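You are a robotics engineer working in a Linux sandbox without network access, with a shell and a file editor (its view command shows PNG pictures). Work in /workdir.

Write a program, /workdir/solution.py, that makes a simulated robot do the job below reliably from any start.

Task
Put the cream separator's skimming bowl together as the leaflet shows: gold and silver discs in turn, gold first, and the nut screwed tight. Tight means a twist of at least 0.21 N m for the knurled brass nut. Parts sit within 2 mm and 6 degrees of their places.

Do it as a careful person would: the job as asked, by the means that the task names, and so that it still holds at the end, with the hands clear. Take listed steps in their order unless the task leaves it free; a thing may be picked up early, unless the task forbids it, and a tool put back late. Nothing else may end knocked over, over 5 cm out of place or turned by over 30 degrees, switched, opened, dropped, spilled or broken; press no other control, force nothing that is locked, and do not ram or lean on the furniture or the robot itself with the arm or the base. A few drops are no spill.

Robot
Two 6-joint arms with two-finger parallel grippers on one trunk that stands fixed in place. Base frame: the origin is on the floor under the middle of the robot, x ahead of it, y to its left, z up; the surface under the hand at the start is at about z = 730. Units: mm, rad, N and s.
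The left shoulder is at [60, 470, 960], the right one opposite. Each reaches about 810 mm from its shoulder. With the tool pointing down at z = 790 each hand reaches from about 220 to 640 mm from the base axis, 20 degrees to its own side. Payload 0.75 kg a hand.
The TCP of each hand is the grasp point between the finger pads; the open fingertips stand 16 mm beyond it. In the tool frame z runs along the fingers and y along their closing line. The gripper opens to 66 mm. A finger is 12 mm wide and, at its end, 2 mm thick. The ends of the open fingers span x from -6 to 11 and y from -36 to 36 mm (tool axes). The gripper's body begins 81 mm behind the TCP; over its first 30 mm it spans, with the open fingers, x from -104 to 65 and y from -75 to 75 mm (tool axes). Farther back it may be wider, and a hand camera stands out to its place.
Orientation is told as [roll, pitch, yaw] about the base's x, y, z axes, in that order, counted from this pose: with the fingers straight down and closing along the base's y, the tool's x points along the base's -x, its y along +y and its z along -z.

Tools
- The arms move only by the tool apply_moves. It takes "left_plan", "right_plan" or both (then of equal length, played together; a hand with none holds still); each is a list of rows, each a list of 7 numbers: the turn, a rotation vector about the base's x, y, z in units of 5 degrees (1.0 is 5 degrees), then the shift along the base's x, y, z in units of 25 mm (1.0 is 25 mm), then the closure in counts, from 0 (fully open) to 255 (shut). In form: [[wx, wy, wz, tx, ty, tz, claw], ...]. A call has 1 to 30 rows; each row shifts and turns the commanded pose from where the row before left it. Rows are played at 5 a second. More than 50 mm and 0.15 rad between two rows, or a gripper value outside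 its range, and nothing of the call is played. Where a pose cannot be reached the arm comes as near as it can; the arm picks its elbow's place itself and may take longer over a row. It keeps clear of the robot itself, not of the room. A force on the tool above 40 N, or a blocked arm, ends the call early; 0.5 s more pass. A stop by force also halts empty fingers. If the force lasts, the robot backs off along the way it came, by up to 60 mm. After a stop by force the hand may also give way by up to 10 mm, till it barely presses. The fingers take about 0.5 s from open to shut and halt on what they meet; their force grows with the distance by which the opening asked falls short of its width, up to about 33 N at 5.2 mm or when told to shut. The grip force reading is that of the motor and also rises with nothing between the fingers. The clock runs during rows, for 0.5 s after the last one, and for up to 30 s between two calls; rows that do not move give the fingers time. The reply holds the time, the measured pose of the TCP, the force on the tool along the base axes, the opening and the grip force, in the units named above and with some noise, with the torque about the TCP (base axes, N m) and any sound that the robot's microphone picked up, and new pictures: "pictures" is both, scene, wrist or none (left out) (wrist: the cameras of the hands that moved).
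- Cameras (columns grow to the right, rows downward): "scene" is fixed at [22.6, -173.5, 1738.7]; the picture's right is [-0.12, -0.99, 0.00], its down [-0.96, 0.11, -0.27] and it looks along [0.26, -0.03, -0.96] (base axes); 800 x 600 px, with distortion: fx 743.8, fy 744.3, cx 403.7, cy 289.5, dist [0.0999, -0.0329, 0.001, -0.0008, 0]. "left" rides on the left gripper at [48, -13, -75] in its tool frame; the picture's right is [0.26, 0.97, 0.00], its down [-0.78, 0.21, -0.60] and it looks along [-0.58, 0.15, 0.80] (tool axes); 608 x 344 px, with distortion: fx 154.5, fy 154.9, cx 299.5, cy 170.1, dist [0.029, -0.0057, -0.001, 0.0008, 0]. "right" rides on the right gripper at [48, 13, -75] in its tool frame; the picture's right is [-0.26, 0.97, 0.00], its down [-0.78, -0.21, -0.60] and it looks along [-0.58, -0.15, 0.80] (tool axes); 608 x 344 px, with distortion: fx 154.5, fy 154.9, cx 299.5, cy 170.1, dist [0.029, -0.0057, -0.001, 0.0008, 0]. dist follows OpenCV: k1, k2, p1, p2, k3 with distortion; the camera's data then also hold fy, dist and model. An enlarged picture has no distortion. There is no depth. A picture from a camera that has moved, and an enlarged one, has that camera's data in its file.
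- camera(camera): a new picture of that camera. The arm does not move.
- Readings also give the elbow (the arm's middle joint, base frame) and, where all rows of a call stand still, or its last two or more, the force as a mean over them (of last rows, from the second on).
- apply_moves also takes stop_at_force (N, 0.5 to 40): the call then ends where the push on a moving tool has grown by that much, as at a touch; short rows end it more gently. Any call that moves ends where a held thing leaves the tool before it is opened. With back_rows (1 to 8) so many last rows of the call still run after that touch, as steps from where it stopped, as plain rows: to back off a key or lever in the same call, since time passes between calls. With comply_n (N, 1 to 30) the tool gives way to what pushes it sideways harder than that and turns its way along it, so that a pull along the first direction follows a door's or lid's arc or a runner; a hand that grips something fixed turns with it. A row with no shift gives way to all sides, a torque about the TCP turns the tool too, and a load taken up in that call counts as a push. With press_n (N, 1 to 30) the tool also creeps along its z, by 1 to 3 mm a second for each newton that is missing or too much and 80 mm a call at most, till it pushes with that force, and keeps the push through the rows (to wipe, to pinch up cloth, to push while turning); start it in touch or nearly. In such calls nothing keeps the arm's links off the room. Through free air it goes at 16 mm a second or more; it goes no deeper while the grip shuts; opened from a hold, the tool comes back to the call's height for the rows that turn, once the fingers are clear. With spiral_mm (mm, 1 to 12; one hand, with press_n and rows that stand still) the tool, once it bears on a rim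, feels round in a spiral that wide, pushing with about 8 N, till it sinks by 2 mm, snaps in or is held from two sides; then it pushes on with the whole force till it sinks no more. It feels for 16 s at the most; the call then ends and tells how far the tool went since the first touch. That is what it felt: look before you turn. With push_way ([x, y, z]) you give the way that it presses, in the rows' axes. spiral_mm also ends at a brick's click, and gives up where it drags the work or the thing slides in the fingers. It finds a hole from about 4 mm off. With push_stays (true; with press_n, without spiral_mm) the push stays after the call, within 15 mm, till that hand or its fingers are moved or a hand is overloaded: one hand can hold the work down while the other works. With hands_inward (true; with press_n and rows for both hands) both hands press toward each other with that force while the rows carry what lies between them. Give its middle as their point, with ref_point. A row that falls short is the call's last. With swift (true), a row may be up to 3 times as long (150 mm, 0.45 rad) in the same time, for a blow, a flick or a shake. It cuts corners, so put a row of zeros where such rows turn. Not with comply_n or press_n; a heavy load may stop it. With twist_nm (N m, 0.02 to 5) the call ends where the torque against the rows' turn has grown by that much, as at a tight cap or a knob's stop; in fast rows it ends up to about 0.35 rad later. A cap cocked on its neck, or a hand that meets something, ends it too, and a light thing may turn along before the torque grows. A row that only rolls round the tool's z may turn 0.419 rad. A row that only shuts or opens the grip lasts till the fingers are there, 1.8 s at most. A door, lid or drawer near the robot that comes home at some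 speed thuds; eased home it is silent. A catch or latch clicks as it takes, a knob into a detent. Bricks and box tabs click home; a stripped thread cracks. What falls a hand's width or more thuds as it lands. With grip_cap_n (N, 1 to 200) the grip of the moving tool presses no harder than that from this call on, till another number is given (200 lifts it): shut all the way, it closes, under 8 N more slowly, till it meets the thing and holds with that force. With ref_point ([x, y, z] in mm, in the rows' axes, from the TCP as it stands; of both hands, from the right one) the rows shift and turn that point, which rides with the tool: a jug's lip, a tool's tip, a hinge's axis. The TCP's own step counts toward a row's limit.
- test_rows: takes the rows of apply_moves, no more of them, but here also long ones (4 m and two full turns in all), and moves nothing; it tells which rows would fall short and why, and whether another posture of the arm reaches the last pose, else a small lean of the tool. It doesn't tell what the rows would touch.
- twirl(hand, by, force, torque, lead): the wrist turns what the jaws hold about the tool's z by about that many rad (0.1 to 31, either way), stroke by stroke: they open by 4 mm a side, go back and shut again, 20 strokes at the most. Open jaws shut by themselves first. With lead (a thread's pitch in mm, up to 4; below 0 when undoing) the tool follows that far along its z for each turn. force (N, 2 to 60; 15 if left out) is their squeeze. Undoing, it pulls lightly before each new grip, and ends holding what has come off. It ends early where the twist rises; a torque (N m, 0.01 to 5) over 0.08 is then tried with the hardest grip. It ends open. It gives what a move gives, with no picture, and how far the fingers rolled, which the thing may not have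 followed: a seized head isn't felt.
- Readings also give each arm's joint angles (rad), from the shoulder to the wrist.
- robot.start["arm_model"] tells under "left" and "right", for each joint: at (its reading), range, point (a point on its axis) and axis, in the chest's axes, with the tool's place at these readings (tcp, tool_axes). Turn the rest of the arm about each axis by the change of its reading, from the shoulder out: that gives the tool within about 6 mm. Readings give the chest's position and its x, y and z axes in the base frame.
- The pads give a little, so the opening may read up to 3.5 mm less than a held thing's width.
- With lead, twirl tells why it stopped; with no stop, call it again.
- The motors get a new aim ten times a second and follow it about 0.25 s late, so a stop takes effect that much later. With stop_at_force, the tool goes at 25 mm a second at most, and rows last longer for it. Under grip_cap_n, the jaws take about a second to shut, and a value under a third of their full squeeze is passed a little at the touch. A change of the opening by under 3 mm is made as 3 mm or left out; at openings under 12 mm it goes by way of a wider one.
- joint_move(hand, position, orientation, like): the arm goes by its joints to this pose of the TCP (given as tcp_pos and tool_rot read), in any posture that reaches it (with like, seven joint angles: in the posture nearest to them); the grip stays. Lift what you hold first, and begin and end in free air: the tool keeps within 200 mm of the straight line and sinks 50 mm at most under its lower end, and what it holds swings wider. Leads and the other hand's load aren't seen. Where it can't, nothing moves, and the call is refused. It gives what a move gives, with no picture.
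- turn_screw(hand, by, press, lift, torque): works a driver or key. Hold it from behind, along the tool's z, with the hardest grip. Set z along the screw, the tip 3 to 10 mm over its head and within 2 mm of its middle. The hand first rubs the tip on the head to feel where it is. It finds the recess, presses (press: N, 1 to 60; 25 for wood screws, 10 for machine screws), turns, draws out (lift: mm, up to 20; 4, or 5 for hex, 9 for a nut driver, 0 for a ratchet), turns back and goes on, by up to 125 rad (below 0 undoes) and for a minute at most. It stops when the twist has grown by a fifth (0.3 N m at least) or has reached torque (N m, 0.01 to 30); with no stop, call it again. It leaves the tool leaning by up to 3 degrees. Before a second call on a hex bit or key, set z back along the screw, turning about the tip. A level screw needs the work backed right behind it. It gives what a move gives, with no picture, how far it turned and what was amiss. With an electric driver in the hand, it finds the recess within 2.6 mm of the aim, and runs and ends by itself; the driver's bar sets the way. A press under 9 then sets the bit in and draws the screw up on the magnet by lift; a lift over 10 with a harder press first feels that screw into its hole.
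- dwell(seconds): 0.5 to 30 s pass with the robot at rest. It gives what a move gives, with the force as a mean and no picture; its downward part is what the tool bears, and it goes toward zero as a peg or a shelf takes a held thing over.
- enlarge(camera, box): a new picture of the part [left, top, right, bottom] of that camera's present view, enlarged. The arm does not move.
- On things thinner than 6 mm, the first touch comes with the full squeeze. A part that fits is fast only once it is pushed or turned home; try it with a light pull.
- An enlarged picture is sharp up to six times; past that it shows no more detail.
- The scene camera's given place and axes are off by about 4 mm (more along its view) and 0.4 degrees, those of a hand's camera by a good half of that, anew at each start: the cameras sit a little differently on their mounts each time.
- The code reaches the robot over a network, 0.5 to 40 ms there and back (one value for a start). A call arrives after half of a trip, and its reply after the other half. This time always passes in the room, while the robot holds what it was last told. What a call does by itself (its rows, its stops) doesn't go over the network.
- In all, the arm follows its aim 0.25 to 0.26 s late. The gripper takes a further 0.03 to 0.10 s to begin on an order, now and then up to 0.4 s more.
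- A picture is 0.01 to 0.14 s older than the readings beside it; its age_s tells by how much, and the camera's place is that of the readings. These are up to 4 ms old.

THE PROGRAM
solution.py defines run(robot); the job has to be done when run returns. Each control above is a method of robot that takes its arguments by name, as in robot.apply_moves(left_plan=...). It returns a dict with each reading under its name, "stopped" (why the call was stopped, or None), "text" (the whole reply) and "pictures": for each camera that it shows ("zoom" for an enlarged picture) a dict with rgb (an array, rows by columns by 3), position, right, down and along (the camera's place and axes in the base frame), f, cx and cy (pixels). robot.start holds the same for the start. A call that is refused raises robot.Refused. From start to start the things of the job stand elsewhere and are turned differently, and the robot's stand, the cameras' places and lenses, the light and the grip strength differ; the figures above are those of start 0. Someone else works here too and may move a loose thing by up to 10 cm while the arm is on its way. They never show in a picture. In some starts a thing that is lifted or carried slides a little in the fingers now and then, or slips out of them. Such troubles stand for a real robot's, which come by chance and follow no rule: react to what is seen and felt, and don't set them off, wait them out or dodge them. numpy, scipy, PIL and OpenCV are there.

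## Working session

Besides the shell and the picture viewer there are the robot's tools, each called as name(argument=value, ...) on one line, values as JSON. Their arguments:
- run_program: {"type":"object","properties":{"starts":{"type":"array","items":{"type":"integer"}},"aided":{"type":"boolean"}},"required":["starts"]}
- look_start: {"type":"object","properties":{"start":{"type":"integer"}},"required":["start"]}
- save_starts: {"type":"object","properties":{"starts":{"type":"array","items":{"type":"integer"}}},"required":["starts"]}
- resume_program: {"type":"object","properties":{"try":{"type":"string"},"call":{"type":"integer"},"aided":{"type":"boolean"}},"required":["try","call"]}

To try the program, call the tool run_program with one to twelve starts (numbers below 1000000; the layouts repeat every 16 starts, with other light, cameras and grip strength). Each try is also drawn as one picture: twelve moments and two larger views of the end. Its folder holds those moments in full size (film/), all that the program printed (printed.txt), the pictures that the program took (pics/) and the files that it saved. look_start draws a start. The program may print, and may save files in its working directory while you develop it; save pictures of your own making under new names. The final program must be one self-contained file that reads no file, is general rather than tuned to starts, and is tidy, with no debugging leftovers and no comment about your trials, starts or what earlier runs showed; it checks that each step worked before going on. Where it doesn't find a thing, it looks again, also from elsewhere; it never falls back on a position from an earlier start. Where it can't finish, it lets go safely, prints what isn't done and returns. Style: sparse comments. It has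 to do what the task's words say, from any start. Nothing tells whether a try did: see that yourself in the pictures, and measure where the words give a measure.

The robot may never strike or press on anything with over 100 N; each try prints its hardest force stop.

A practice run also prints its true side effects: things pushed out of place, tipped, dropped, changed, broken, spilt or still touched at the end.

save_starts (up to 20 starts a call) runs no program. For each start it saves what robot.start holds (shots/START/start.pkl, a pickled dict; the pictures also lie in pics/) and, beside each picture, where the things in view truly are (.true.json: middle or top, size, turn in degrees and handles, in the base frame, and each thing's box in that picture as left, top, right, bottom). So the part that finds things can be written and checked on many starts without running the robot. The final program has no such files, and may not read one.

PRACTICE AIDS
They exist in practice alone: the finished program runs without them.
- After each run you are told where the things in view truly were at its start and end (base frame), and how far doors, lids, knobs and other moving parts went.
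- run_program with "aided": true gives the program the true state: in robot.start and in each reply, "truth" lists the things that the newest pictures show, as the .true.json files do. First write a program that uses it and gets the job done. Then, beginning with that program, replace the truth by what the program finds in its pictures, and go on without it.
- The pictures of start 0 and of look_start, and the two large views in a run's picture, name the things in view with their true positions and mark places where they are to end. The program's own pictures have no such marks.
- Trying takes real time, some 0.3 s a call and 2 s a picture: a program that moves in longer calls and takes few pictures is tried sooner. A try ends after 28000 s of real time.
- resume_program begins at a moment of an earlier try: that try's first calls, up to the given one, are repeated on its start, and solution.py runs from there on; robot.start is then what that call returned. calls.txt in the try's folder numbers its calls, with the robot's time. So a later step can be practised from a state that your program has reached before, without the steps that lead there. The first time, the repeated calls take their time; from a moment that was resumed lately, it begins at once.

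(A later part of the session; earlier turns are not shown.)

```bash
cd /workdir; wc -l src/*.py dev/dbg.py dev/x1.py; cat src/a_geom.py src/b_shapes.py
```

```text
   99 src/a_geom.py
  102 src/b_shapes.py
  185 src/c_view.py
   57 src/d_kin.py
  200 src/e_arm.py
  222 src/f_bench.py
  220 src/g_job.py
   50 dev/dbg.py
   31 dev/x1.py
 1166 total
"""Assembles the skimming bowl: foot, ring, feed tube, nine discs, top cone, hood and nut.

The hand cameras fit edge models of the parts. The same fits calibrate the arms as they work.
The right arm builds; the left one passes on the discs that the right one cannot reach.
"""
import itertools

import cv2
import numpy as np
from scipy.optimize import least_squares
from scipy.spatial import ConvexHull
from scipy.spatial.transform import Rotation

TABLE = 730.0
DEG = np.pi / 180
X, Y, Z = np.eye(3)
DOWN = np.diag([-1.0, 1.0, -1.0])


class Trouble(Exception):
    """A step that did not work."""


# ---------------------------------------------------------------- poses

def rot(vector):
    return cv2.Rodrigues(np.asarray(vector, float))[0]


def rotvec(matrix):
    return Rotation.from_matrix(matrix).as_rotvec()


def norm(v):
    return np.linalg.norm(v, axis=-1)


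def unit(v):
    return v / np.maximum(norm(v), 1e-9)[..., None]


def pose(place=(0, 0, 0), turn=np.eye(3)):
    T = np.eye(4)
    T[:3, :3], T[:3, 3] = turn, place
    return T


def inv(T):
    return pose(-T[:3, 3] @ T[:3, :3], T[:3, :3].T)


def apply(T, points):
    return np.asarray(points, float) @ T[:3, :3].T + T[:3, 3]


def step(x):
    return pose(x[:3], rot(x[3:]))


def unstep(T):
    return np.r_[T[:3, 3], rotvec(T[:3, :3])]


def shifted(T, by):
    return pose(T[:3, 3] + by, T[:3, :3])


def standing(x, y, z, yaw=0.0):
    return pose((x, y, z), rot(yaw * Z))


def grid(xs, ys, z):
    return np.stack(np.meshgrid(xs, ys, [z]), -1).reshape(-1, 3).astype(float)


def places(points):
    poses = np.tile(np.eye(4), (len(points), 1, 1))
    poses[:, :3, 3] = points
    return poses


def swing(a, b):
    """The smallest rotation vector that turns direction a into b."""
    axis = np.cross(a, b)
    return unit(axis) * np.arctan2(norm(axis), a @ b)


def lean(T):
    return np.arccos(np.clip(T[2, 2], -1, 1))


def heading(v):
    return np.arctan2(v[1], v[0])


def wrap(angle, period=2 * np.pi):
    return (angle + period / 2) % period - period / 2


# ---------------------------------------------------------------- shapes

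class Shape:
    """The edges that a thing shows and the solids that hide others, in the thing's own frame."""

    def __init__(self, profile=(), rims=(), bars=(), hulls=(), pitch=3.0):
        self.frusta = np.array([(*a, *b) for a, b in zip(profile, profile[1:]) if b[1] > a[1]], float).reshape(-1, 4)
        self.round = not bars
        self.hulls = [np.unique(ConvexHull(h).equations.round(6), axis=0) for h in hulls]
        points, ways = [np.zeros((0, 3))], [np.zeros((0, 3))]
        for r, z, *middle in rims:
            a = np.linspace(0, 2 * np.pi, int(22 + 1.6 * r), endpoint=False)
            points.append(np.c_[r * np.cos(a), r * np.sin(a), 0 * a + z] + [*(middle or (0, 0)), 0])
            ways.append(np.c_[-np.sin(a), np.cos(a), 0 * a])
        for a, b in bars:
            p, w = self.bar(np.array(a, float), np.array(b, float), pitch)
            points.append(p)
            ways.append(w)
        self.points, self.ways = np.vstack(points), np.vstack(ways)

    @staticmethod
    def bar(a, b, pitch=3.0):
        n = int(max(2, norm(b - a) / pitch))
        return a + (np.arange(n)[:, None] + 0.5) / n * (b - a), np.tile(unit(b - a), (n, 1))

    def edges(self, eye):
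        points, ways = [self.points], [self.ways]
        for r0, z0, r1, z1 in self.frusta:
            c = (r0 + (r1 - r0) * (eye[2] - z0) / (z1 - z0)) / max(norm(eye[:2]), 1e-6)
            if abs(c) < 0.97 and z1 - z0 > 5:
                for a in heading(eye) + np.arccos(c) * np.array([1, -1]):
                    out = np.array([np.cos(a), np.sin(a), 0])
                    p, w = self.bar(r0 * out + z0 * Z, r1 * out + z1 * Z)
                    points.append(p)
                    ways.append(w)
        return np.vstack(points), np.vstack(ways)

    def hides(self, points, eye, grow):
        d = eye - points
        d[np.abs(d[:, 2]) < 1e-6, 2] = 1e-6
        hidden = np.zeros(len(points), bool)
        for r0, z0, r1, z1 in self.frusta:
            ta, tb = (z0 - min(grow, 0.05) - points[:, 2]) / d[:, 2], (z1 + min(grow, 0.05) - points[:, 2]) / d[:, 2]
            lo, hi = np.maximum(np.minimum(ta, tb), 0), np.minimum(np.maximum(ta, tb), 1)
            slope = (r1 - r0) / (z1 - z0)
            r, dr = r0 + grow + slope * (points[:, 2] - z0), slope * d[:, 2]
            a = (d[:, :2] ** 2).sum(1) - dr ** 2
            b = (points[:, :2] * d[:, :2]).sum(1) - r * dr
            c = (points[:, :2] ** 2).sum(1) - r ** 2
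            for t in (lo, hi, np.clip(-b / np.maximum(a, 1e-9), lo, hi)):
                hidden |= (lo < hi) & (a * t * t + 2 * b * t + c < 0)
        for planes in self.hulls:
            gap, rate = points @ planes[:, :3].T + planes[:, 3] - grow, d @ planes[:, :3].T
            t = -gap / np.where(np.abs(rate) < 1e-9, 1e-9, rate)
            enter, leave = np.where(rate < -1e-9, t, 0).max(1), np.where(rate >= -1e-9, t, 1).min(1)
            hidden |= np.maximum(enter, 0) < np.minimum(leave, 1)
        return hidden


def box(x, y, z0, z1):
    return list(itertools.product((-x, x), (-y, y), (z0, z1)))


def frame(x, y, z):
    corners = [(-x, -y, z), (x, -y, z), (x, y, z), (-x, y, z)]
    return list(zip(corners, corners[1:] + corners[:1]))


HOLDER_TOP = 25.0
HOLDER = Shape(rims=[(4.3, 7, 0, 44.3), (4.3, 7, 0, -44.3)],
               bars=frame(31.8, 31.8, HOLDER_TOP) + frame(32, 32, 0) + frame(12, 12, HOLDER_TOP) + frame(11.8, 54.1, 4.7),
               hulls=[box(31.8, 31.8, 0, HOLDER_TOP), box(11.8, 54.1, 0, 4.7)])
FOOT = Shape([(35, 12), (35, 15), (28.5, 15), (28.5, 21.5), (27.4, 23), (5.8, 23), (5.8, 97.5), (4.9, 99)],
             [(35, 12), (35, 15), (28.5, 15), (27.4, 23), (5.8, 23), (4.9, 99)])
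SPIGOT = Shape(bars=frame(10.5, 10.5, -1.7) + frame(10.7, 10.7, 9.8) + [((x, y, -1), (x, y, 9.8)) for x, y, _ in box(10.5, 10.5, 0, 0)[::2]],
               hulls=[box(10.5, 10.5, -1.7, 12)], pitch=1.0)
RING = Shape(rims=[(34, 2), (29.8, 2)])
TUBE = Shape([(28, 0), (28, 1), (15, 14), (9.9, 14), (9.9, 51.5), (8, 55)],
             [(28, 0.5), (15, 14), (9.9, 14), (9.9, 51.5), (8, 55), (6.3, 55)])
DISC = Shape([(28, 0), (28, 1.5), (15, 14.3)], [(28, 0.9), (15, 14.3), (10.35, 14.3)])
CONE = Shape([(28, 0), (28, 1.2), (13, 14.2), (13, 26.2)], [(28, 0.6), (13, 14.2), (13, 26.2), (10.35, 26.2)])
HOOD = Shape([(33.5, 0), (33.5, 38.2), (18, 54.1), (18, 67)], [(33.5, 38.2), (18, 54.1), (18, 67), (6.35, 67)])
NUT = Shape([(15, 0), (15, 13.5), (14.7, 14)], [(15, 0.3), (14.7, 14), (6.45, 14)])
RING_REST = Shape(bars=frame(44, 16, 0), hulls=[box(44, 16, -12, 0)])
PEG = Shape([(9.5, 8), (9.5, 38.3), (7.8, 40)], [(9.5, 38.3), (7.8, 40)])
PEG_SEAT = 22.5
LEAFLET = Shape(hulls=[[(122 + 0.55 * z + d, y, z) for y in (-225, 205) for z in (0, 260) for d in (0, 60)]])
FINGER = Shape(hulls=[[(x, y, z) for z, xs, ys in ((16, (-1.3, 8.4), (0, 2.5)), (-12, (-11, 14.5), (2.5, 14.5)),
                                                   (-42, (-26, 33), (5, 25)), (-81, (-20, 27), (8, 28)))
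                       for x in xs for y in ys]])
FINGERTIP = Shape(bars=[((8.4, 0, 16), (-1.3, 0, 16)), ((8.4, 2.2, 16), (14.1, 14.5, -12)), ((-1.3, 0, 16), (-14.8, 3.7, -22))],
                  pitch=1.2)


def jaws(shape, width):
    return [(shape, pose((0, side * (width / 2 - 0.25), 0), np.diag([1.0, side, 1.0]))) for side in (1, -1)]


def alone(shape):
    return [(shape, np.eye(4))]
```

```bash
cd /workdir; cat src/e_arm.py
```

```text
class Arm:
    """One arm with its camera. Poses are true ones in the holder's frame, as far as the calibration knows them."""
    PLAY = np.array([1.5, 9.0, 3.0, 0.5, 0.5, 0.5]) * 1e-3
    JITTER = np.array([0.05, 0.05, 0.05, 0.15, 0.15, 0.15]) * DEG
    OPEN = 66.0

    def __init__(self, robot, side):
        self.robot, self.side, self.chain = robot, side, Chain(robot.start, side)
        self.state = np.r_[np.zeros(10), TABLE, 0]  # joint offsets, sag of shoulder and elbow, the holder's x, y, z, yaw
        self.doubt = np.diag(np.r_[np.array([0.1, 1.2, 1.2, 3.0, 2.5, 4.5, 0.06, 0.06]) * DEG, 40, 40, 2, 0.2] ** 2)
        self.claw, self.load, self.held = 0.0, None, None
        self.read(robot.start)
        self.home, self.aim, self.slack = self.q.copy(), self.q.copy(), np.zeros(6)
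        self.lens = robot.start['pictures'][side]
        self.eye = self.mount = inv(self.chain.walk(self.q)[0]) @ camera_pose(self.lens)

    def read(self, reply):
        turn = Rotation.from_euler('xyz', reply[self.side + '_tool_rot']).as_matrix() @ DOWN
        angles = np.array(reply[self.side + '_joint angles'])[self.chain.used]
        self.q = self.chain.solve(pose(reply[self.side + '_tcp_pos'], turn), angles)[0]
        self.width, self.reply = reply[self.side + '_gripper_width'], reply
        self.update()

    def error(self, q):
        return self.state[:6] + np.r_[0, self.state[6:8] * self.chain.loads(q)[1:3], 0, 0, 0]

    def update(self):
        self.base = inv(standing(*self.state[8:]))
        self.angles = self.q + self.error(self.q)
        self.tool = self.base @ self.chain.walk(self.angles)[0]
        self.shoulder = apply(self.base, self.chain.shoulder)

    @property
    def camera(self):
        return self.tool @ self.eye

    def bearing(self, place):
        return heading(place - self.shoulder)

    def posture(self, goal):
        """Joint angles for a pose, or None unless it is comfortably within reach."""
        q, miss = self.chain.solve(inv(self.base) @ goal, self.home)
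        spare = np.minimum(q - self.chain.range[:, 0], self.chain.range[:, 1] - q)
        return q if miss < 0.5 and spare.min() > 0.05 and q[4] > 0.2 and self.chain.stretch(q) < 0.985 else None

    # ---- moving

    def play(self, aims, rest=1, **options):
        """Sends joint aims as rows. The joints follow them only beyond a dead band, which is tracked."""
        before, rows = self.chain.walk(self.aim)[0], []
        for aim in aims:
            T = self.chain.walk(aim)[0]
            turn, shift = rotvec(T[:3, :3] @ before[:3, :3].T), T[:3, 3] - before[:3, 3]
            count = int(max(norm(turn) / 0.145, norm(shift) / 48)) + 1
            rows += [[*(turn / count / (5 * DEG)), *(shift / count / 25), self.claw]] * count
            before = T
        rows += [[0, 0, 0, 0, 0, 0, self.claw]] * rest
        bias, stopped = self.aim - self.q - self.slack, None
        while rows and not stopped:
            plan = {self.side + '_plan': np.array(rows[:30], float).tolist()}
            self.read(self.robot.apply_moves(**plan, **options))
            rows, stopped = rows[30:], self.reply['stopped']
        if stopped or 'press_n' in options:
            self.aim, self.slack = self.q + bias, np.zeros(6)
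        elif len(aims):
            self.aim = aims[-1]
            self.slack = np.clip(self.aim - self.q - bias, -self.PLAY, self.PLAY)
        return stopped

    def glide(self, *goals, pace=30.0, rest=1, **options):
        """Straight lines through these tool poses, at pace mm a row."""
        bias, slack = self.aim - self.q - self.slack, self.slack
        start, angles, q, aims = inv(self.base) @ self.tool, self.angles, self.q, []
        for goal in goals:
            goal = inv(self.base) @ goal
            shift, turn = goal[:3, 3] - start[:3, 3], rotvec(goal[:3, :3] @ start[:3, :3].T)
            count = int(max(norm(shift) / pace, norm(turn) / 0.11)) + 1
            for k in np.arange(1, count + 1) / count:
                angles, miss = self.chain.solve(pose(start[:3, 3] + k * shift, rot(k * turn) @ start[:3, :3]), angles)
                if miss > 3:
                    raise Trouble('a pose is out of reach of the %s arm' % self.side)
                before, q = q, angles - self.error(angles)
                slack = np.where(np.abs(q - before) > 6e-4, np.sign(q - before) * self.PLAY, slack)
                aims.append(q + bias + slack)
            start = goal
        return self.play(aims, rest, **options)

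    def travel(self, goal, height):
        """Up to this height if below it, across by the wrist's own way round, and down to the goal."""
        up, over = (shifted(T, max(0, height - T[2, 3]) * Z) for T in (self.tool, goal))
        end = self.chain.solve(inv(self.base) @ over, self.home)[0]
        halfway = self.base @ self.chain.walk((self.angles + end) / 2)[0]
        halfway[2, 3] = (up[2, 3] + over[2, 3]) / 2
        return self.glide(up, up, halfway, over, over, goal, rest=2)

    def settle(self, goal, point=(0, 0, 10), within=0.8, tries=7):
        """Nudges a point of the tool until it is in line with the goal."""
        for _ in range(tries):
            miss = apply(goal, point) - apply(self.tool, point)
            if norm(miss[:2]) < within and abs(miss[2]) < 1.5 * within:
                return True
            self.glide(goal, pace=10, rest=1)
        return False

    def open(self, width=OPEN, **options):
        self.claw = float(np.clip(255 * (1 - width / self.OPEN), 0, 255))
        return self.play([], 2, **options)

    # ---- seeing

    def view(self, points=None, margin=8.0):
        """An enlarged picture that takes in these points of the room, or else the whole view."""
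        size = np.array(self.lens['rgb'].shape[1::-1])
        low, high = np.zeros(2), size
        if points is not None:
            P = apply(inv(self.camera), points)
            depth = np.maximum(P[:, 2:], 25)
            pixels = [self.lens['cx'], self.lens['cy']] + self.lens['f'] * P[:, :2] / depth
            pad = self.lens['f'] * margin / depth
            low = np.clip((pixels - pad).min(0), 0, size - 40)
            high = np.clip((pixels + pad).max(0), low + 40, size)
        picture = self.robot.enlarge(camera=self.side, box=[int(v) for v in (*low, *high)])['pictures']['zoom']
        self.q = self.chain.solve(camera_pose(picture) @ inv(self.mount), self.q)[0]
        self.update()
        return View(picture, self.camera, [(shape, inv(self.eye) @ T) for shape, T in jaws(FINGER, self.width)])

    def view_of(self, group, W, margin=8.0):
        return self.view(np.vstack([apply(W @ T, shape.points) for shape, T in group]), margin)

    def find(self, group, W, spread, tries=3, view=None, behind=()):
        """Fits a group that should be near W, and that may be partly hidden by the load or other things."""
        view = view or self.view_of(group, W, 4 + 2 * max(spread[:3]))
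        blinds = view.blinds
        hiding = list(behind) + ([(self.load.shape, self.tool @ self.held)] if self.load else [])
        view.blinds = blinds + [(shape, inv(self.camera) @ T) for shape, T in hiding]
        fit = view.locate(group, inv(self.camera) @ W, spread, tries)
        view.blinds = blinds
        fit.W, fit.view = self.camera @ fit.M, view
        return fit

    def aim_camera(self):
        """Finds the camera's place on the hand from the open fingers."""
        group = jaws(FINGERTIP, self.width)
        view = self.view_of(group, self.tool, 10)
        view.blinds = []
        fit = view.locate(group, inv(self.eye), [3, 3, 3, 0.004, 0.004, 0.004], tries=8)
        if fit.match > 0.7:
            self.eye = inv(fit.M)
        return fit.match > 0.7

    # ---- calibrating

    def adopt(self, W):
        """Makes the holder, seen at W, the origin."""
        T = inv(self.base) @ W
        self.state[[8, 9, 11]] = T[0, 3], T[1, 3], heading(T[:3, 0])
        self.update()

    def levers(self, W):
        """How the seen pose of a thing at W moves with the state."""
        _, points, axes = self.chain.walk(self.angles)
        points, axes = apply(self.base, points), axes @ self.base[:3, :3].T
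        H = np.zeros((6, 12))
        H[:, :6] = np.c_[np.cross(axes, W[:3, 3] - points), axes].T
        H[:, 6:8] = H[:, 1:3] * self.chain.loads(self.q)[1:3]
        H[:3, 8:11], H[:, 11] = -self.base[:3, :3], -np.r_[np.cross(Z, W[:3, 3]), Z]
        return H

    def spread(self, W=np.eye(4)):
        H = self.levers(W)
        return np.minimum(np.sqrt(np.diag(H @ self.doubt @ H.T)), [16, 16, 12, 0.06, 0.06, 0.1]) + [1.5, 1.5, 2, 0.015, 0.015, 0.015]

    def learn(self, fit, height=None):
        """Kalman update from a fit: of the holder, or of a thing that stands upright at a known height."""
        prior = self.state.copy()
        self.doubt[:6, :6] += np.diag(self.JITTER ** 2) * 0.05
        for _ in range(3):
            W = self.camera @ fit.M
            if height is None:
                error, floor = unstep(W), [0.2, 0.2, 0.5, 0.005, 0.005, 0.002]
            else:
                error, floor = np.r_[0, 0, W[2, 3] - height, swing(Z, W[:3, 2])], [1e3, 1e3, 0.7, 0.01, 0.01, 10]
            H, turn = self.levers(W), np.kron(np.eye(2), W[:3, :3])
            noise = 4 * turn @ np.linalg.inv(fit.info + np.diag([1e-3] * 3 + [1] * 3)) @ turn.T
            noise += (H[:, :6] * self.JITTER ** 2) @ H[:, :6].T + np.diag(floor) ** 2
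            surprise = H @ (self.state - prior) - error
            S = H @ self.doubt @ H.T
            noise *= max(1, surprise @ np.linalg.solve(S + noise, surprise) / 12) ** 2
            gain = self.doubt @ H.T @ np.linalg.inv(S + noise)
            self.state = prior + gain @ surprise
            self.update()
        self.doubt = self.doubt - gain @ (S + noise) @ gain.T
        fit.W = self.camera @ fit.M


def hand(place, yaw=0.0, tilt=0.0):
    """A tool pose. With yaw 0 the camera is on the robot's side; tilt swings the fingertips away from it."""
    return pose(place, rot(yaw * Z) @ rot(-tilt * Y) @ DOWN)
```

```bash
cd /workdir; cat src/f_bench.py
```

```text
# ---------------------------------------------------------------- the bench

class Part:
    """A loose part. Its point `grip` is held at the tool's point `pinch`; `rests` are the ways it may lie."""

    def __init__(self, name, shape, grip, pinch, width, squeeze, rests=([np.eye(4)],)):
        self.name, self.shape, self.width, self.squeeze, self.rests = name, shape, width, squeeze, rests
        self.grip, self.pinch = np.array(grip, float), np.array(pinch, float)
        self.group, self.height = alone(shape), shape.points[:, 2].max()
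        self.mouth = np.array([0, 0, {DISC: 14, CONE: 14, HOOD: 60}.get(shape, 0)], float)
        self.W = None

    def holds(self):
        """(cost, tool pose in the part's frame) for each way to hold it."""
        if self.shape is RING:
            return [(0, pose(self.grip * [1, side, 1], rot(-side * 15 * DEG * X) @ DOWN) @ pose(-self.pinch)) for side in (1, -1)]
        tilts = np.array([0, 10, 18, 25, 32, 38, -10] if self.shape is DISC else [0, 10, -10, 20, -20, 28, -28]) * DEG
        return [(abs(tilt) * (2 if self.shape is DISC else 8), hand(self.grip, 0, tilt) @ pose(-self.pinch)) for tilt in tilts]


def new_disc(name):
    return Part(name, DISC, (0, 0, 0.8), (3.5, 0, 12.5), 56, 15, ([pose(PEG_SEAT * Z)], [np.eye(4)]))


class Bench:
    """What stands where, in the frame of the holder, and the ways for the hands among it."""
    # Balls round the gripper in the tool frame: x, y, z, radius. The fingers' y counts from their opening.
    BODY = np.array([(0, 60, -97, 26), (0, -60, -97, 26), (0, 25, -105, 36), (0, -25, -105, 36), (50, 13, -88, 30),
                     (50, -13, -88, 30), (-55, 0, -115, 36), (-92, 0, -115, 50), (0, 0, -160, 48), (0, 0, -220, 48)], float)
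    FINGERS = np.array([(3.5, 1, 12, 4), (3, 4, 2, 8), (2, 8, -12, 11), (3, 14, -42, 20), (3, 18, -68, 20)], float)
    HIGH = 165.0

    def __init__(self, robot):
        self.right, self.left = Arm(robot, 'right'), Arm(robot, 'left')
        leaning = [pose(15 * Z, rot(turn)) @ pose((7 * norm(turn) - 15) * Z)
                   for turn in grid(*[np.arange(-10, 11) * 0.052] * 2, 0) if norm(turn) < 0.53]
        self.foot = Part('foot', FOOT, (0, 0, 70), (3, 0, 8), 11.6, 33, ([np.eye(4)], [pose(8 * Z)], leaning))
        self.ring = Part('ring', RING, (0, 31.9, 2), (3.5, 0, 13.5), 4.2, 12, ([pose(12 * Z)], [np.eye(4)]))
        self.tube = Part('feed tube', TUBE, (0, 0, 36), (3, 0, 8), 19.8, 25)
        self.cone = Part('top cone', CONE, (0, 0, 20.5), (3, 0, 11.5), 26, 20)
        self.hood = Part('hood', HOOD, (0, 0, 60), (3, 0, 11.5), 36, 33)
        self.nut = Part('nut', NUT, (0, 0, 7), (0, 0, 12), 30, 25)
        self.loose = [self.foot, self.ring, self.tube, self.cone, self.hood, self.nut]
        self.discs, self.pegs = [], []

    def posts(self, skip):
        """Upright cylinders round what stands on the bench: x, y, top, radius."""
        posts = [(0, 0, HOLDER_TOP, 45), (50, -135, 20, 42)]
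        for part in self.loose + self.discs:
            if part.W is not None and part is not skip:
                for r0, z0, r1, z1 in part.shape.frusta:
                    for k in (0, 0.5):
                        radius = max(r0 + k * (r1 - r0), r0 + (k + 0.5) * (r1 - r0))
                        posts.append((*apply(part.W, (0, 0, z0 + (k + 0.5) * (z1 - z0))), radius))
        return np.array(posts)

    def room(self, tool, width=Arm.OPEN, skip=None):
        """The gap between the gripper and the nearest thing."""
        finger = self.FINGERS + [0, width / 2, 0, 0]
        balls = np.vstack([self.BODY, finger, finger * [1, -1, 1, 1]])
        x, y, z = apply(tool, balls[:, :3]).T
        leaflet = np.max([(115 + 0.55 * z - x) / 1.14, y - 215, -235 - y, z - 275], 0)
        posts = self.posts(skip)
        beside = np.hypot(x - posts[:, :1], y - posts[:, 1:2]) - posts[:, 3:]
        above = z - posts[:, 2:3]
        gaps = np.where((beside > 0) & (above > 0), np.hypot(beside, above), np.maximum(beside, above))
        gaps = np.minimum(gaps.min(0), leaflet) - balls[:, 3]
        return min(gaps.min(), (z - balls[:, 3])[:len(self.BODY)].min() - 10)

    def choose(self, arm, options, width=Arm.OPEN, skip=None):
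        """The cheapest of (cost, tool poses, ...) that is in reach, with a penalty for little room."""
        best, chosen = np.inf, None
        for option in sorted(options, key=lambda option: option[0]):
            cost, poses = option[:2]
            if cost >= best:
                break
            gap = min(self.room(T, width, skip) for T in poses)
            cost += 0.25 * max(0, 14 - gap) + 2 * max(0, 4 - gap)
            cost += 0.03 * max(0, 210 - min(norm((T[:3, 3] - arm.shoulder)[:2]) for T in poses))
            if cost < best and gap > -3 and all(arm.posture(T) is not None for T in poses):
                best, chosen = cost, option
        if chosen is None:
            raise Trouble('the %s hand finds no way there' % arm.side)
        return chosen

    def lookout(self, arm, place, distance, yaw=None, tilt=15 * DEG):
        """Goes to where the camera has a free view of the place, as near to this yaw and tilt as can be."""
        yaw, options = arm.bearing(place) if yaw is None else yaw, []
        for more_yaw, more_tilt in itertools.product(np.arange(-90, 91, 15) * DEG, np.arange(-30, 41, 10) * DEG):
            T = hand((0, 0, 0), yaw + more_yaw, tilt + more_tilt)
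            T[:3, 3] = place - T[:3, :3] @ (arm.eye[:3, 3] + distance * unit(np.array([-0.12, 0, 1])))
            T[2, 3] = max(T[2, 3], self.HIGH - 15)
            options.append((abs(more_yaw) + 1.5 * abs(more_tilt), [T]))
        arm.travel(self.choose(arm, options)[1][0], self.HIGH)

    def park(self, arm):
        bearing = 0.3 if arm is self.left else -0.1
        out = 300 * np.array([np.cos(bearing), -np.sin(bearing), 0])
        goal = hand((*(arm.shoulder + out)[:2], 250), -bearing)
        if norm(goal[:3, 3] - arm.tool[:3, 3]) > 20:
            arm.travel(goal, self.HIGH + 20)

    # ---- the holder

    def spot_holder(self, arm, middle):
        """Looks for the blue holder round this place, and makes it the arm's origin."""
        if arm.eye is arm.mount:
            arm.aim_camera()
        view = arm.view(middle + grid([-110, 110], [-150, 150], 0), 0)
        cells = middle + grid(np.arange(-200, 200, 3.0), np.arange(-260, 260, 3.0), 0)
        points = apply(inv(view.camera), cells[:, None] + grid([-18, 18], [-18, 18], HOLDER_TOP))
        seen = view.within(view.project(points)).all(1)
        colours = np.log(view.colours(points[seen]) + 8)
        blue = colours[..., 2] - colours[..., 0]
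        blue = np.sort(blue - np.median(blue), 1)[:, 1]
        cells = cells[seen][np.argsort(-blue)[:min(900, (blue > 0.12).sum())]]
        if len(cells):
            poses = np.array([standing(*cell, yaw) for cell in cells for yaw in np.arange(-30, 31, 5) * DEG])
            W = poses[np.argmax(view.scan(HOLDER, inv(view.camera) @ poses, 3))]
            fit = arm.find(alone(HOLDER), W, [5, 5, 12, 0.06, 0.06, 0.06], 12)
            if fit.match > 0.5:
                arm.adopt(fit.W)
                arm.learn(fit)
                return True
        return False

    def calibrate_right(self):
        arm = self.right
        for x, y in (380, -180), (330, -330), (330, -50), (430, -250):
            arm.travel(hand((x, y, 250)), 250)
            if self.spot_holder(arm, np.array([x + 40, y, 0.0])):
                self.left.adopt(self.left.base @ standing(*arm.state[8:]))
                return self.calibrate(arm, [(210, -40, 0), (210, 40, 20), (210, 0, -15), (230, -20, 35), (200, 10, 0)])
        raise Trouble('the holder was not found')

    def calibrate_left(self):
        arm = self.left
        for yaw in 0, 15, -15:
            self.lookout(arm, 12 * Z, 320, arm.bearing(np.zeros(3)) + yaw * DEG, 35 * DEG)
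            if self.spot_holder(arm, np.zeros(3)):
                return self.calibrate(arm, [(300, -30, 35), (300, 30, 35), (350, 0, 45), (300, 0, 25)])
        raise Trouble('the left camera cannot find the holder')

    def calibrate(self, arm, views):
        """Looks at the holder from several sides."""
        good = 0
        for distance, yaw, tilt in views:
            self.lookout(arm, 12 * Z, distance, arm.bearing(np.zeros(3)) + yaw * DEG, tilt * DEG)
            if arm.eye is arm.mount:
                arm.aim_camera()
            fit = arm.find(alone(HOLDER), np.eye(4), arm.spread(), 8)
            if fit.match > 0.5:
                arm.learn(fit)
                good += 1
        if good < 2:
            raise Trouble('the %s camera cannot make out the holder' % arm.side)

    # ---- the parts

    def sightings(self, view, shape, rests, count=5):
        """Fits of a shape that rests in one of these ways somewhere in the view, the best first."""
        xs, ys = np.arange(-260, 330, 3.0), np.arange(-560, 460, 3.0)
        cells, back, many = grid(xs, ys, 0), inv(view.camera), len(rests) > 9
        view.blinds = view.blinds[:2] + [(LEAFLET, back)]
        inside = np.flatnonzero(view.free(apply(back, cells + 12 * Z)))
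        best = np.zeros((len(ys), len(xs)))
        for rest in rests[::7 if many else 1]:
            scores = view.scan(shape, back @ places(cells[inside]) @ rest, 3 if many else 2)
            best.flat[inside] = np.maximum(best.flat[inside], scores)
        peaks = np.flatnonzero((best == cv2.dilate(best, np.ones((9, 9)))) & (best > 0.12))
        near, fits = np.arange(-3, 4) * (2.0 if many else 1.0), []
        for k in peaks[np.argsort(-best.flat[peaks])][:count]:
            poses = back @ (places(cells[k] + grid(near, near, 0))[:, None] @ np.array(rests)).reshape(-1, 4, 4)
            tip = 0.04 if many else 0.015
            fit = view.locate(alone(shape), poses[np.argmax(view.scan(shape, poses))], [1.5, 1.5, 2.5, tip, tip, 0.01], 2)
            fit.W, fit.view = view.camera @ fit.M, view
            fit.match *= min(1, view.share(shape, fit.M) / 0.75)
            fits.append(fit)
        return sorted(fits, key=lambda fit: -fit.match)


    def scout(self, arm, spots, wanted, disc_count=0):
        """Looks at these places in turn until the wanted parts, and so many discs, are found."""
        seen, disc, found = [], new_disc('disc'), []
        for spot in spots:
            spot = np.array([*spot[:2], 15.0])
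            self.lookout(arm, spot, 330, 0.0 if arm is self.right else None, 20 * DEG)
            view = arm.view(spot + grid([-110, 110], [-140, 140], 0), 0)
            for part in wanted + [disc]:
                for rests in part.rests:
                    if part is disc or all(fit.match < 0.7 for other, fit in found if other is part):
                        fits = self.sightings(view, part.shape, rests, 11 if part is disc else 5)
                        seen += [(part, fit) for fit in fits if fit.match > 0.42 and (part is not self.ring or is_red(fit))]
            taken, found = [np.zeros(2)] + [p.W[:2, 3] for p in self.loose if p.W is not None and p not in wanted], []
            for part, fit in sorted(seen, key=lambda item: -item[1].match):
                fresh = fit.match > 0.55 if part is disc else all(other is not part for other, _ in found)
                if fresh and norm(taken - fit.W[:2, 3]).min() > 36:
                    taken.append(fit.W[:2, 3])
                    found.append((part, fit))
            sure = [part for part, fit in found if fit.match > 0.7]
            if all(part in sure for part in wanted) and sure.count(disc) >= disc_count:
                break
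        for part in wanted:
            part.W = next((fit.W for other, fit in found if other is part), None)
        return [fit for part, fit in found if part is disc]


def circle(radius, z):
    a = np.linspace(0, 2 * np.pi, 48, endpoint=False)
    return np.c_[radius * np.cos(a), radius * np.sin(a), 0 * a + z]


def is_red(fit):
    red, green, _ = fit.view.colour(apply(fit.M, circle(31.9, 2)))
    return red > 1.5 * green


def disc_name(fit):
    red, _, blue = fit.view.colour(apply(fit.M, circle(21, 8))) + 10
    return 'gold disc' if red > 1.7 * blue else 'silver disc'
```

```bash
cd /workdir; cat src/g_job.py; cat dev/dbg.py dev/x1.py dev/mk.sh
```

```text
# ---------------------------------------------------------------- the job

class Job(Bench):
    TILES = [(100, -70), (-70, -70), (-70, -310), (100, -310), (20, -190), (20, -420), (200, -330), (-130, -190), (-60, 60)]

    def upright(self, part, fit):
        """The part's pose after a fit, with its old heading, and level unless it clearly leans."""
        axis = fit.W[:3, 2] if lean(fit.W) > 4 * DEG else Z
        turn = rot(swing(part.W[:3, 2], axis)) @ part.W[:3, :3]
        point = part.grip * Z
        return pose(apply(fit.W, point) - turn @ point, turn)

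    def sight(self, arm, part, spread):
        """Looks at a resting part from where the hand is."""
        tip = 0.03 if lean(part.W) > 4 * DEG else 0.015
        fit = arm.find(part.group, part.W, [spread, spread, min(spread, 2.5), tip, tip, 0.01], 4)
        if fit.match < 0.5:
            return None
        part.W = self.upright(part, fit)
        return fit

    def plan_grasp(self, arm, part, yaws):
        """Chooses how to take the part; turns its frame to suit and gives the tool's pose in it."""
        options, back = [], pose((0, 0, part.grip[2] - part.height - 25))
        for yaw, (cost, G) in itertools.product(yaws, part.holds()):
            W = part.W @ standing(0, 0, 0, yaw)
            T = W @ G
            cost += 0.6 * abs(wrap(heading(-T[:3, 0]) - arm.bearing(T[:3, 3]))) ** 2
            options.append((cost, [T, T @ back, shifted(T, 70 * Z)], W, G))
        _, _, part.W, G = self.choose(arm, options, 16 if part is self.ring else arm.OPEN, part)
        return G, back

    def overhangs(self, view):
        """The ring's turns at which it is free of its rest where the fingers take it."""
        W, yaws = self.ring.W, np.arange(0, np.pi, 3 * DEG)
        if W[2, 3] < 6:
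            return np.arange(0, 2 * np.pi, 15 * DEG)
        near = np.arange(-3, 3.1, 1.5)
        poses = places(grid(near, near, 0))[:, None] @ np.array([standing(0, 0, 0, yaw) for yaw in yaws])
        scores = view.scan(RING_REST, inv(view.camera) @ W @ poses.reshape(-1, 4, 4))
        return yaws[np.argmax(scores) % len(yaws)] + np.array([0, -12, 12, 180, 168, 192]) * DEG

    def reach_for(self, arm, part):
        """Brings the open fingers round the part, looking on the way. False if it is not where it was."""
        arm.open(arm.OPEN) if arm.claw else None
        yaws = np.arange(0, 2 * np.pi, 15 * DEG)
        G, back = self.plan_grasp(arm, part, yaws)
        T = part.W @ G
        high = T @ pose((0, 0, -max(0, self.HIGH - 25 - T[2, 3]) / -T[2, 2]))
        high = high if arm.posture(high) is not None else shifted(T @ back, (self.HIGH - 25 - (T @ back)[2, 3]) * Z)
        arm.travel(high, self.HIGH - 15)
        fit = self.sight(arm, part, 6)
        if not fit:
            return False
        G, back = self.plan_grasp(arm, part, self.overhangs(fit.view) if part is self.ring else yaws)
        if part is self.ring:
            arm.claw = 255 * (1 - 16 / arm.OPEN)
        arm.travel(part.W @ G @ back, 0)
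        if not self.sight(arm, part, 2.5):
            return False
        arm.glide(part.W @ G @ back @ pose(8 * Z), part.W @ G @ pose(-3 * Z), pace=12, rest=2)
        if not self.sight(arm, part, 1.2):
            return False
        arm.settle(part.W @ G, part.pinch, 1.0)
        return True

    def feel_load(self, arm, loose=1.0):
        """Measures how the load sits in the fingers. False if it is gone."""
        part, arm.load = arm.load, None
        middle = pose(part.grip * Z)
        fit = arm.find([(part.shape, inv(middle))], arm.tool @ arm.held @ middle,
                       np.array([1.5, 1.0, 1.5, 0.02, 0.05, 0.01]) * loose, 4)
        arm.load = part
        if fit.match > 0.45:
            arm.held = arm.eye @ fit.M @ inv(middle)
        return fit.match > 0.45

    def pick(self, arm, part):
        for _ in range(4):
            if part.W is None or not self.reach_for(arm, part):
                self.rise(arm)
                self.seek(arm, part)
                continue
            arm.open(0, grip_cap_n=part.squeeze)
            say('GRIP', part.name, arm.width, arm.reply[arm.side + '_gripper_force'])
            if part.width - 4.5 < arm.width < part.width + 2.5:
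                arm.load, arm.held = part, inv(arm.tool) @ part.W
                arm.glide(shifted(arm.tool, 30 * Z), pace=8, rest=2)
                if self.feel_load(arm):
                    say('HELD', fmt(arm.held))
                    part.W = None
                    return
            arm.load = None
            arm.open()
        raise Trouble('the %s could not be picked up' % part.name)

    def rise(self, arm):
        arm.glide(shifted(arm.tool, max(0, self.HIGH - 15 - arm.tool[2, 3]) * Z))

    def seek(self, arm, part):
        spots = ([] if part.W is None else [part.W[:3, 3]]) + self.TILES
        self.scout(arm, spots, [part])
        if part.W is None:
            raise Trouble('the %s was not found' % part.name)


    # ---- putting down

    def plan_drop(self, arm, place, heights, yaws):
        """The heading in which the load goes best over this place."""
        options = []
        for yaw in yaws:
            poses = [standing(*place, z, yaw) @ inv(arm.held) for z in heights]
            options.append((0.6 * wrap(heading(-poses[0][:3, 0]) - arm.bearing(poses[0][:3, 3])) ** 2, poses, yaw))
        return self.choose(arm, options, arm.load.width + 8, self.foot if arm is self.right else None)[2]

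    def lower(self, arm, seat, stops, yaws=np.arange(0, 2 * np.pi, 15 * DEG)):
        """Lowers the load over a seat. The stops are its heights: clear above, at the entry, and at the end."""
        clear, entry, end = stops
        part, place = arm.load, seat.place(entry)
        yaw = self.plan_drop(arm, place, (clear, end), yaws)

        def at(z):
            return standing(*place, z, yaw) @ inv(arm.held)

        def lag(z):
            return (arm.tool @ arm.held)[2, 3] - z

        arm.travel(at(clear), at(max(clear, 80 if part is not self.foot else 75))[2, 3])
        for attempt in range(4):
            if not self.feel_load(arm):
                raise Slipped
            seat.look(arm)
            place = seat.place(entry)
            arm.glide(at(entry + 3), pace=8, rest=2)
            ok = arm.settle(at(entry + 3), apply(arm.held, part.mouth), 0.7)
            say('SETTLED', ok, fmt(arm.tool @ arm.held), place)
            inside = max(end, entry - 9)
            arm.glide(at(inside), pace=2.5, rest=2)
            say('INSIDE', lag(inside), fmt(arm.tool @ arm.held), arm.reply[arm.side + '_contact_force'])
            if lag(inside) < 3.5:
                break
            arm.glide(at(entry + 6), pace=6)
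        else:
            raise Trouble('the %s does not go on' % part.name)
        arm.glide(at(end + 1), pace=5, rest=2)
        say('END', lag(end), fmt(arm.tool @ arm.held), arm.reply[arm.side + '_contact_force'])
        self.feel_load(arm)

    def let_go(self, arm):
        part, W = arm.load, arm.tool @ arm.held
        arm.open(min(arm.OPEN, part.width + 10))
        arm.load = None
        arm.glide(arm.tool @ pose(-25 * Z), pace=8, rest=0)
        arm.claw = 0.0
        self.rise(arm)
        return W

    def inspect(self, part, z):
        """Looks at the newest part on the stack; gives its pose there, if it is there."""
        arm, stack = self.right, self.stack
        self.lookout(arm, np.array([0, 0, z + 10]), 150, None, 10 * DEG)
        W = standing(*stack.place(z), z)
        view = arm.view(np.vstack([HOLDER.points, apply(W, part.shape.points), [(0, 0, 115)]]), 3)
        below = [(shape, stack.W @ T) for shape, T in stack.group]
        base = arm.find(alone(HOLDER), np.eye(4), arm.spread(), 2, view, below + [(part.shape, W)])
        if base.match > 0.55:
            arm.learn(base)
        fit = arm.find(part.group, W, [1.5, 1.5, 3, 0.03, 0.03, 0.01], 4, view, [(FOOT, stack.W)] if stack.group[1:] or part is self.ring else [])
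        return fit

    def read_spigot(self):
        """Shows the foot to the left camera from below, and turns its frame to the square spigot."""
        right, left, show = self.right, self.left, np.array([-50, 40, 225.0])
        yaw = self.plan_drop(right, show[:2], [show[2]], np.arange(0, 2 * np.pi, 15 * DEG))
        right.travel(standing(*show, yaw) @ inv(right.held), show[2])
        bearing = left.bearing(show)
        T = hand((0, 0, 0), bearing, 38 * DEG)
        left.travel(shifted(T, show - rot(bearing * Z) @ (210, 0, 68) - T[:3, :3] @ left.eye[:3, 3]), self.HIGH)
        turns, scores = np.arange(0, 90) * DEG, 0
        for more in 0, 30, -30, 15, -15:
            right.glide(standing(*show, yaw + more * DEG) @ inv(right.held), rest=2)
            W = right.tool @ right.held
            view = left.view(apply(W, np.vstack([circle(36, 0), circle(36, 30)])), 8)
            fit = left.find(self.foot.group, W, [4, 4, 4, 0.03, 0.03, 0.001], 6, view, [(SPIGOT, W)])
            if fit.match > 0.45:
                one = view.scan(SPIGOT, fit.M @ np.array([standing(0, 0, 0, turn) for turn in turns]), 2)
                scores = scores + one
                best = turns[np.argmax(scores)]
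                rival = scores[np.abs(wrap(turns - best, np.pi / 2)) > 9 * DEG].max()
                say('SPIGOT', np.argmax(one), one.max().round(2), best / DEG, scores.max().round(2), rival.round(2))
                if scores.max() - rival > 0.4:
                    break
        else:
            self.park(left)
            raise Trouble('the spigot cannot be made out')
        self.park(left)
        right.held = right.held @ standing(0, 0, 0, best)


class Slipped(Exception):
    """The load has left the fingers."""


class Seat:
    """Something upright that parts are put on."""

    def __init__(self, group, W):
        self.group, self.W = group, W

    def place(self, z):
        return apply(self.W, (0, 0, z - self.W[2, 3]))[:2]

    def look(self, arm, spread=1.5):
        fit = arm.find(self.group, self.W, [spread, spread, 1.0, 0.005, 0.005, 0.005], 3)
        if fit.match > 0.45:
            self.W = shifted(self.W, (fit.W[:3, 3] - self.W[:3, 3]) * [1, 1, 0])
        return fit.match > 0.45



# ================= DEV ONLY =================
import pickle, os, time, traceback
np.set_printoptions(precision=1,suppress=True,linewidth=200)
class D: log=open('log.txt','w'); n=0; views=[]; robot=None; calls=0; t=0; quiet=0; truth=None; keep=[]
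def say(*a):
    print('%4d %4.0f'%(D.calls,D.t),*a,file=D.log,flush=True)
def fmt(W): return '%s lean %s yaw %.0f'%(W[:3,3],swing(Z,W[:3,2]*np.sign(W[2,2]))[:2]/DEG,heading(W[:3,0])/DEG)
def snap(view,group,M,text):
    im=np.ascontiguousarray(view.rgb[...,::-1].astype('u1'))
    if group:
        p,_=view.outline(group,M)
        for u in view.project(apply(M,p)): cv2.circle(im,tuple(np.int32(u*16)),11,(255,0,255),-1,cv2.LINE_AA,4)
    D.n+=1; cv2.putText(im,'%d c%d %s'%(D.n,D.calls,text),(4,14),0,0.5,(0,255,255),1,cv2.LINE_AA)
    os.makedirs('v',exist_ok=True); cv2.imwrite('v/%04d.jpg'%D.n,im,[1,88]); return D.n
def nameof(group): return '+'.join(dict.fromkeys(k for s,_ in group for k,v in globals().items() if v is s))
_locate=View.locate
def locate(self,group,M,spread,tries=3):
    f=_locate(self,group,M,spread,tries)
    if not D.quiet:
        n=snap(self,group,f.M,'%s %.2f'%(nameof(group),f.match))
        say('  v%d'%n,nameof(group)[-14:],'m %.2f n %d'%(f.match,f.count),fmt(self.camera@f.M),'d',(self.camera@f.M)[:3,3]-(self.camera@M)[:3,3])
    return f
View.locate=locate
_view=Arm.view
def view(self,*a,**k):
    v=_view(self,*a,**k); v.call=D.calls
    D.views.append(dict(call=D.calls,side=self.side,f=v.f,centre=v.centre,camera=v.camera,eye=self.eye,width=self.width,q=self.q,held=self.held,state=self.state.copy(),tag=getattr(D,'tag','')))
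    return v
Arm.view=view
class Spy:
    def __init__(s,r): s.r=r; s.start=r.start; s.Refused=r.Refused; D.robot=s; D.truth=r.start.get('truth'); D.t=r.start['t']; D.all={}; s.note(r.start)
    def note(s,out):
        for t in out.get('truth') or []:
            D.all[t['name']+(str([round(v/40) for v in t['centre'][:2]]) if 'disc' in t['name'] else '')]=t
        if out.get('truth'): D.truth=out['truth']
    def __getattr__(s,n):
        def f(**k):
            out=getattr(s.r,n)(**k)
            if n!='test_rows': D.calls+=1
            D.t=out.get('t',D.t)
            if out.get('stopped'): say('  STOP',n,out['stopped'])
            extra=[l for l in out['text'].split('\n') if not l.startswith(('t:','left_','right_','chest','left joints','right joints'))]
            if n not in('enlarge','camera') and extra: say('  TEXT',n,extra)
            s.note(out)
            return out
        return f
def truth(name): return [t for k,t in D.all.items() if name in k]
def finish():
    pickle.dump((D.views,getattr(D,'all',None),D.keep),open('views.pkl','wb'))
def run(robot):
    robot=Spy(robot); b=Job(robot); a=b.right; l=b.left
    try:
        b.park(l); b.calibrate_right()
        say('state',a.state[:8]/DEG,a.state[8:11],a.state[11]/DEG)
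        D.tag='survey'; D.quiet=1
        b.scout(a,b.TILES[:4],b.loose)
        D.tag=''; D.quiet=0
        for p in b.loose: say(p.name,p.W is not None and fmt(p.W))
        b.park(a); b.calibrate_left()
        D.tag='board'; D.quiet=1
        for f in b.scout(l,[(-40,200),(-40,110),(-40,290)],[],9):
            d=new_disc(disc_name(f)); d.W=f.W; b.discs.append(d)
        D.tag=''; D.quiet=0
        b.park(l)
        b.pick(a,b.foot); b.read_spigot()
        b.stack=Seat(alone(HOLDER),np.eye(4))
        b.lower(a,b.stack,(40,26.7,14.5),np.arange(4)*np.pi/2); b.let_go(a)
        b.stack=Seat([],np.eye(4)); f=b.inspect(b.foot,14.5); z0=f.W[2,3]
        b.stack=Seat(alone(FOOT),standing(*f.W[:3,3])); b.foot.W=b.stack.W
        for p,stops,zs in [(b.ring,(z0+107,z0+30,z0+24),15),(b.tube,(z0+107,z0+99,z0+23),23)]+[(None,(z0+107,z0+64,z0+26+3*k+4),26+3*k) for k in range(3)]:
            if p is None:
                name=('gold disc','silver disc')[(zs-26)//3%2]
                p=min([d for d in b.discs if d.name==name and d.W is not None],key=lambda d:norm(d.W[:3,3]-a.shoulder))
            b.pick(a,p); b.lower(a,b.stack,stops); b.let_go(a)
            f=b.inspect(p,z0+zs); say('SEATED',p.name,f.W[2,3]-z0)
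            b.stack.group=b.stack.group+[(p.shape,pose((f.W[2,3]-z0)*Z))]
        b.lookout(a,np.array([-90,100,20.]),150); snap(a.view(grid([-140,-40],[70,130],20)),None,None,'pegs')
    except Trouble as e: say('TROUBLE',e); print(e)
    except Exception: traceback.print_exc()
    finish()
#!/bin/sh
cd /workdir; cat src/[a-z]_*.py dev/dbg.py $1 > solution.py; python3 -m py_compile solution.py
```

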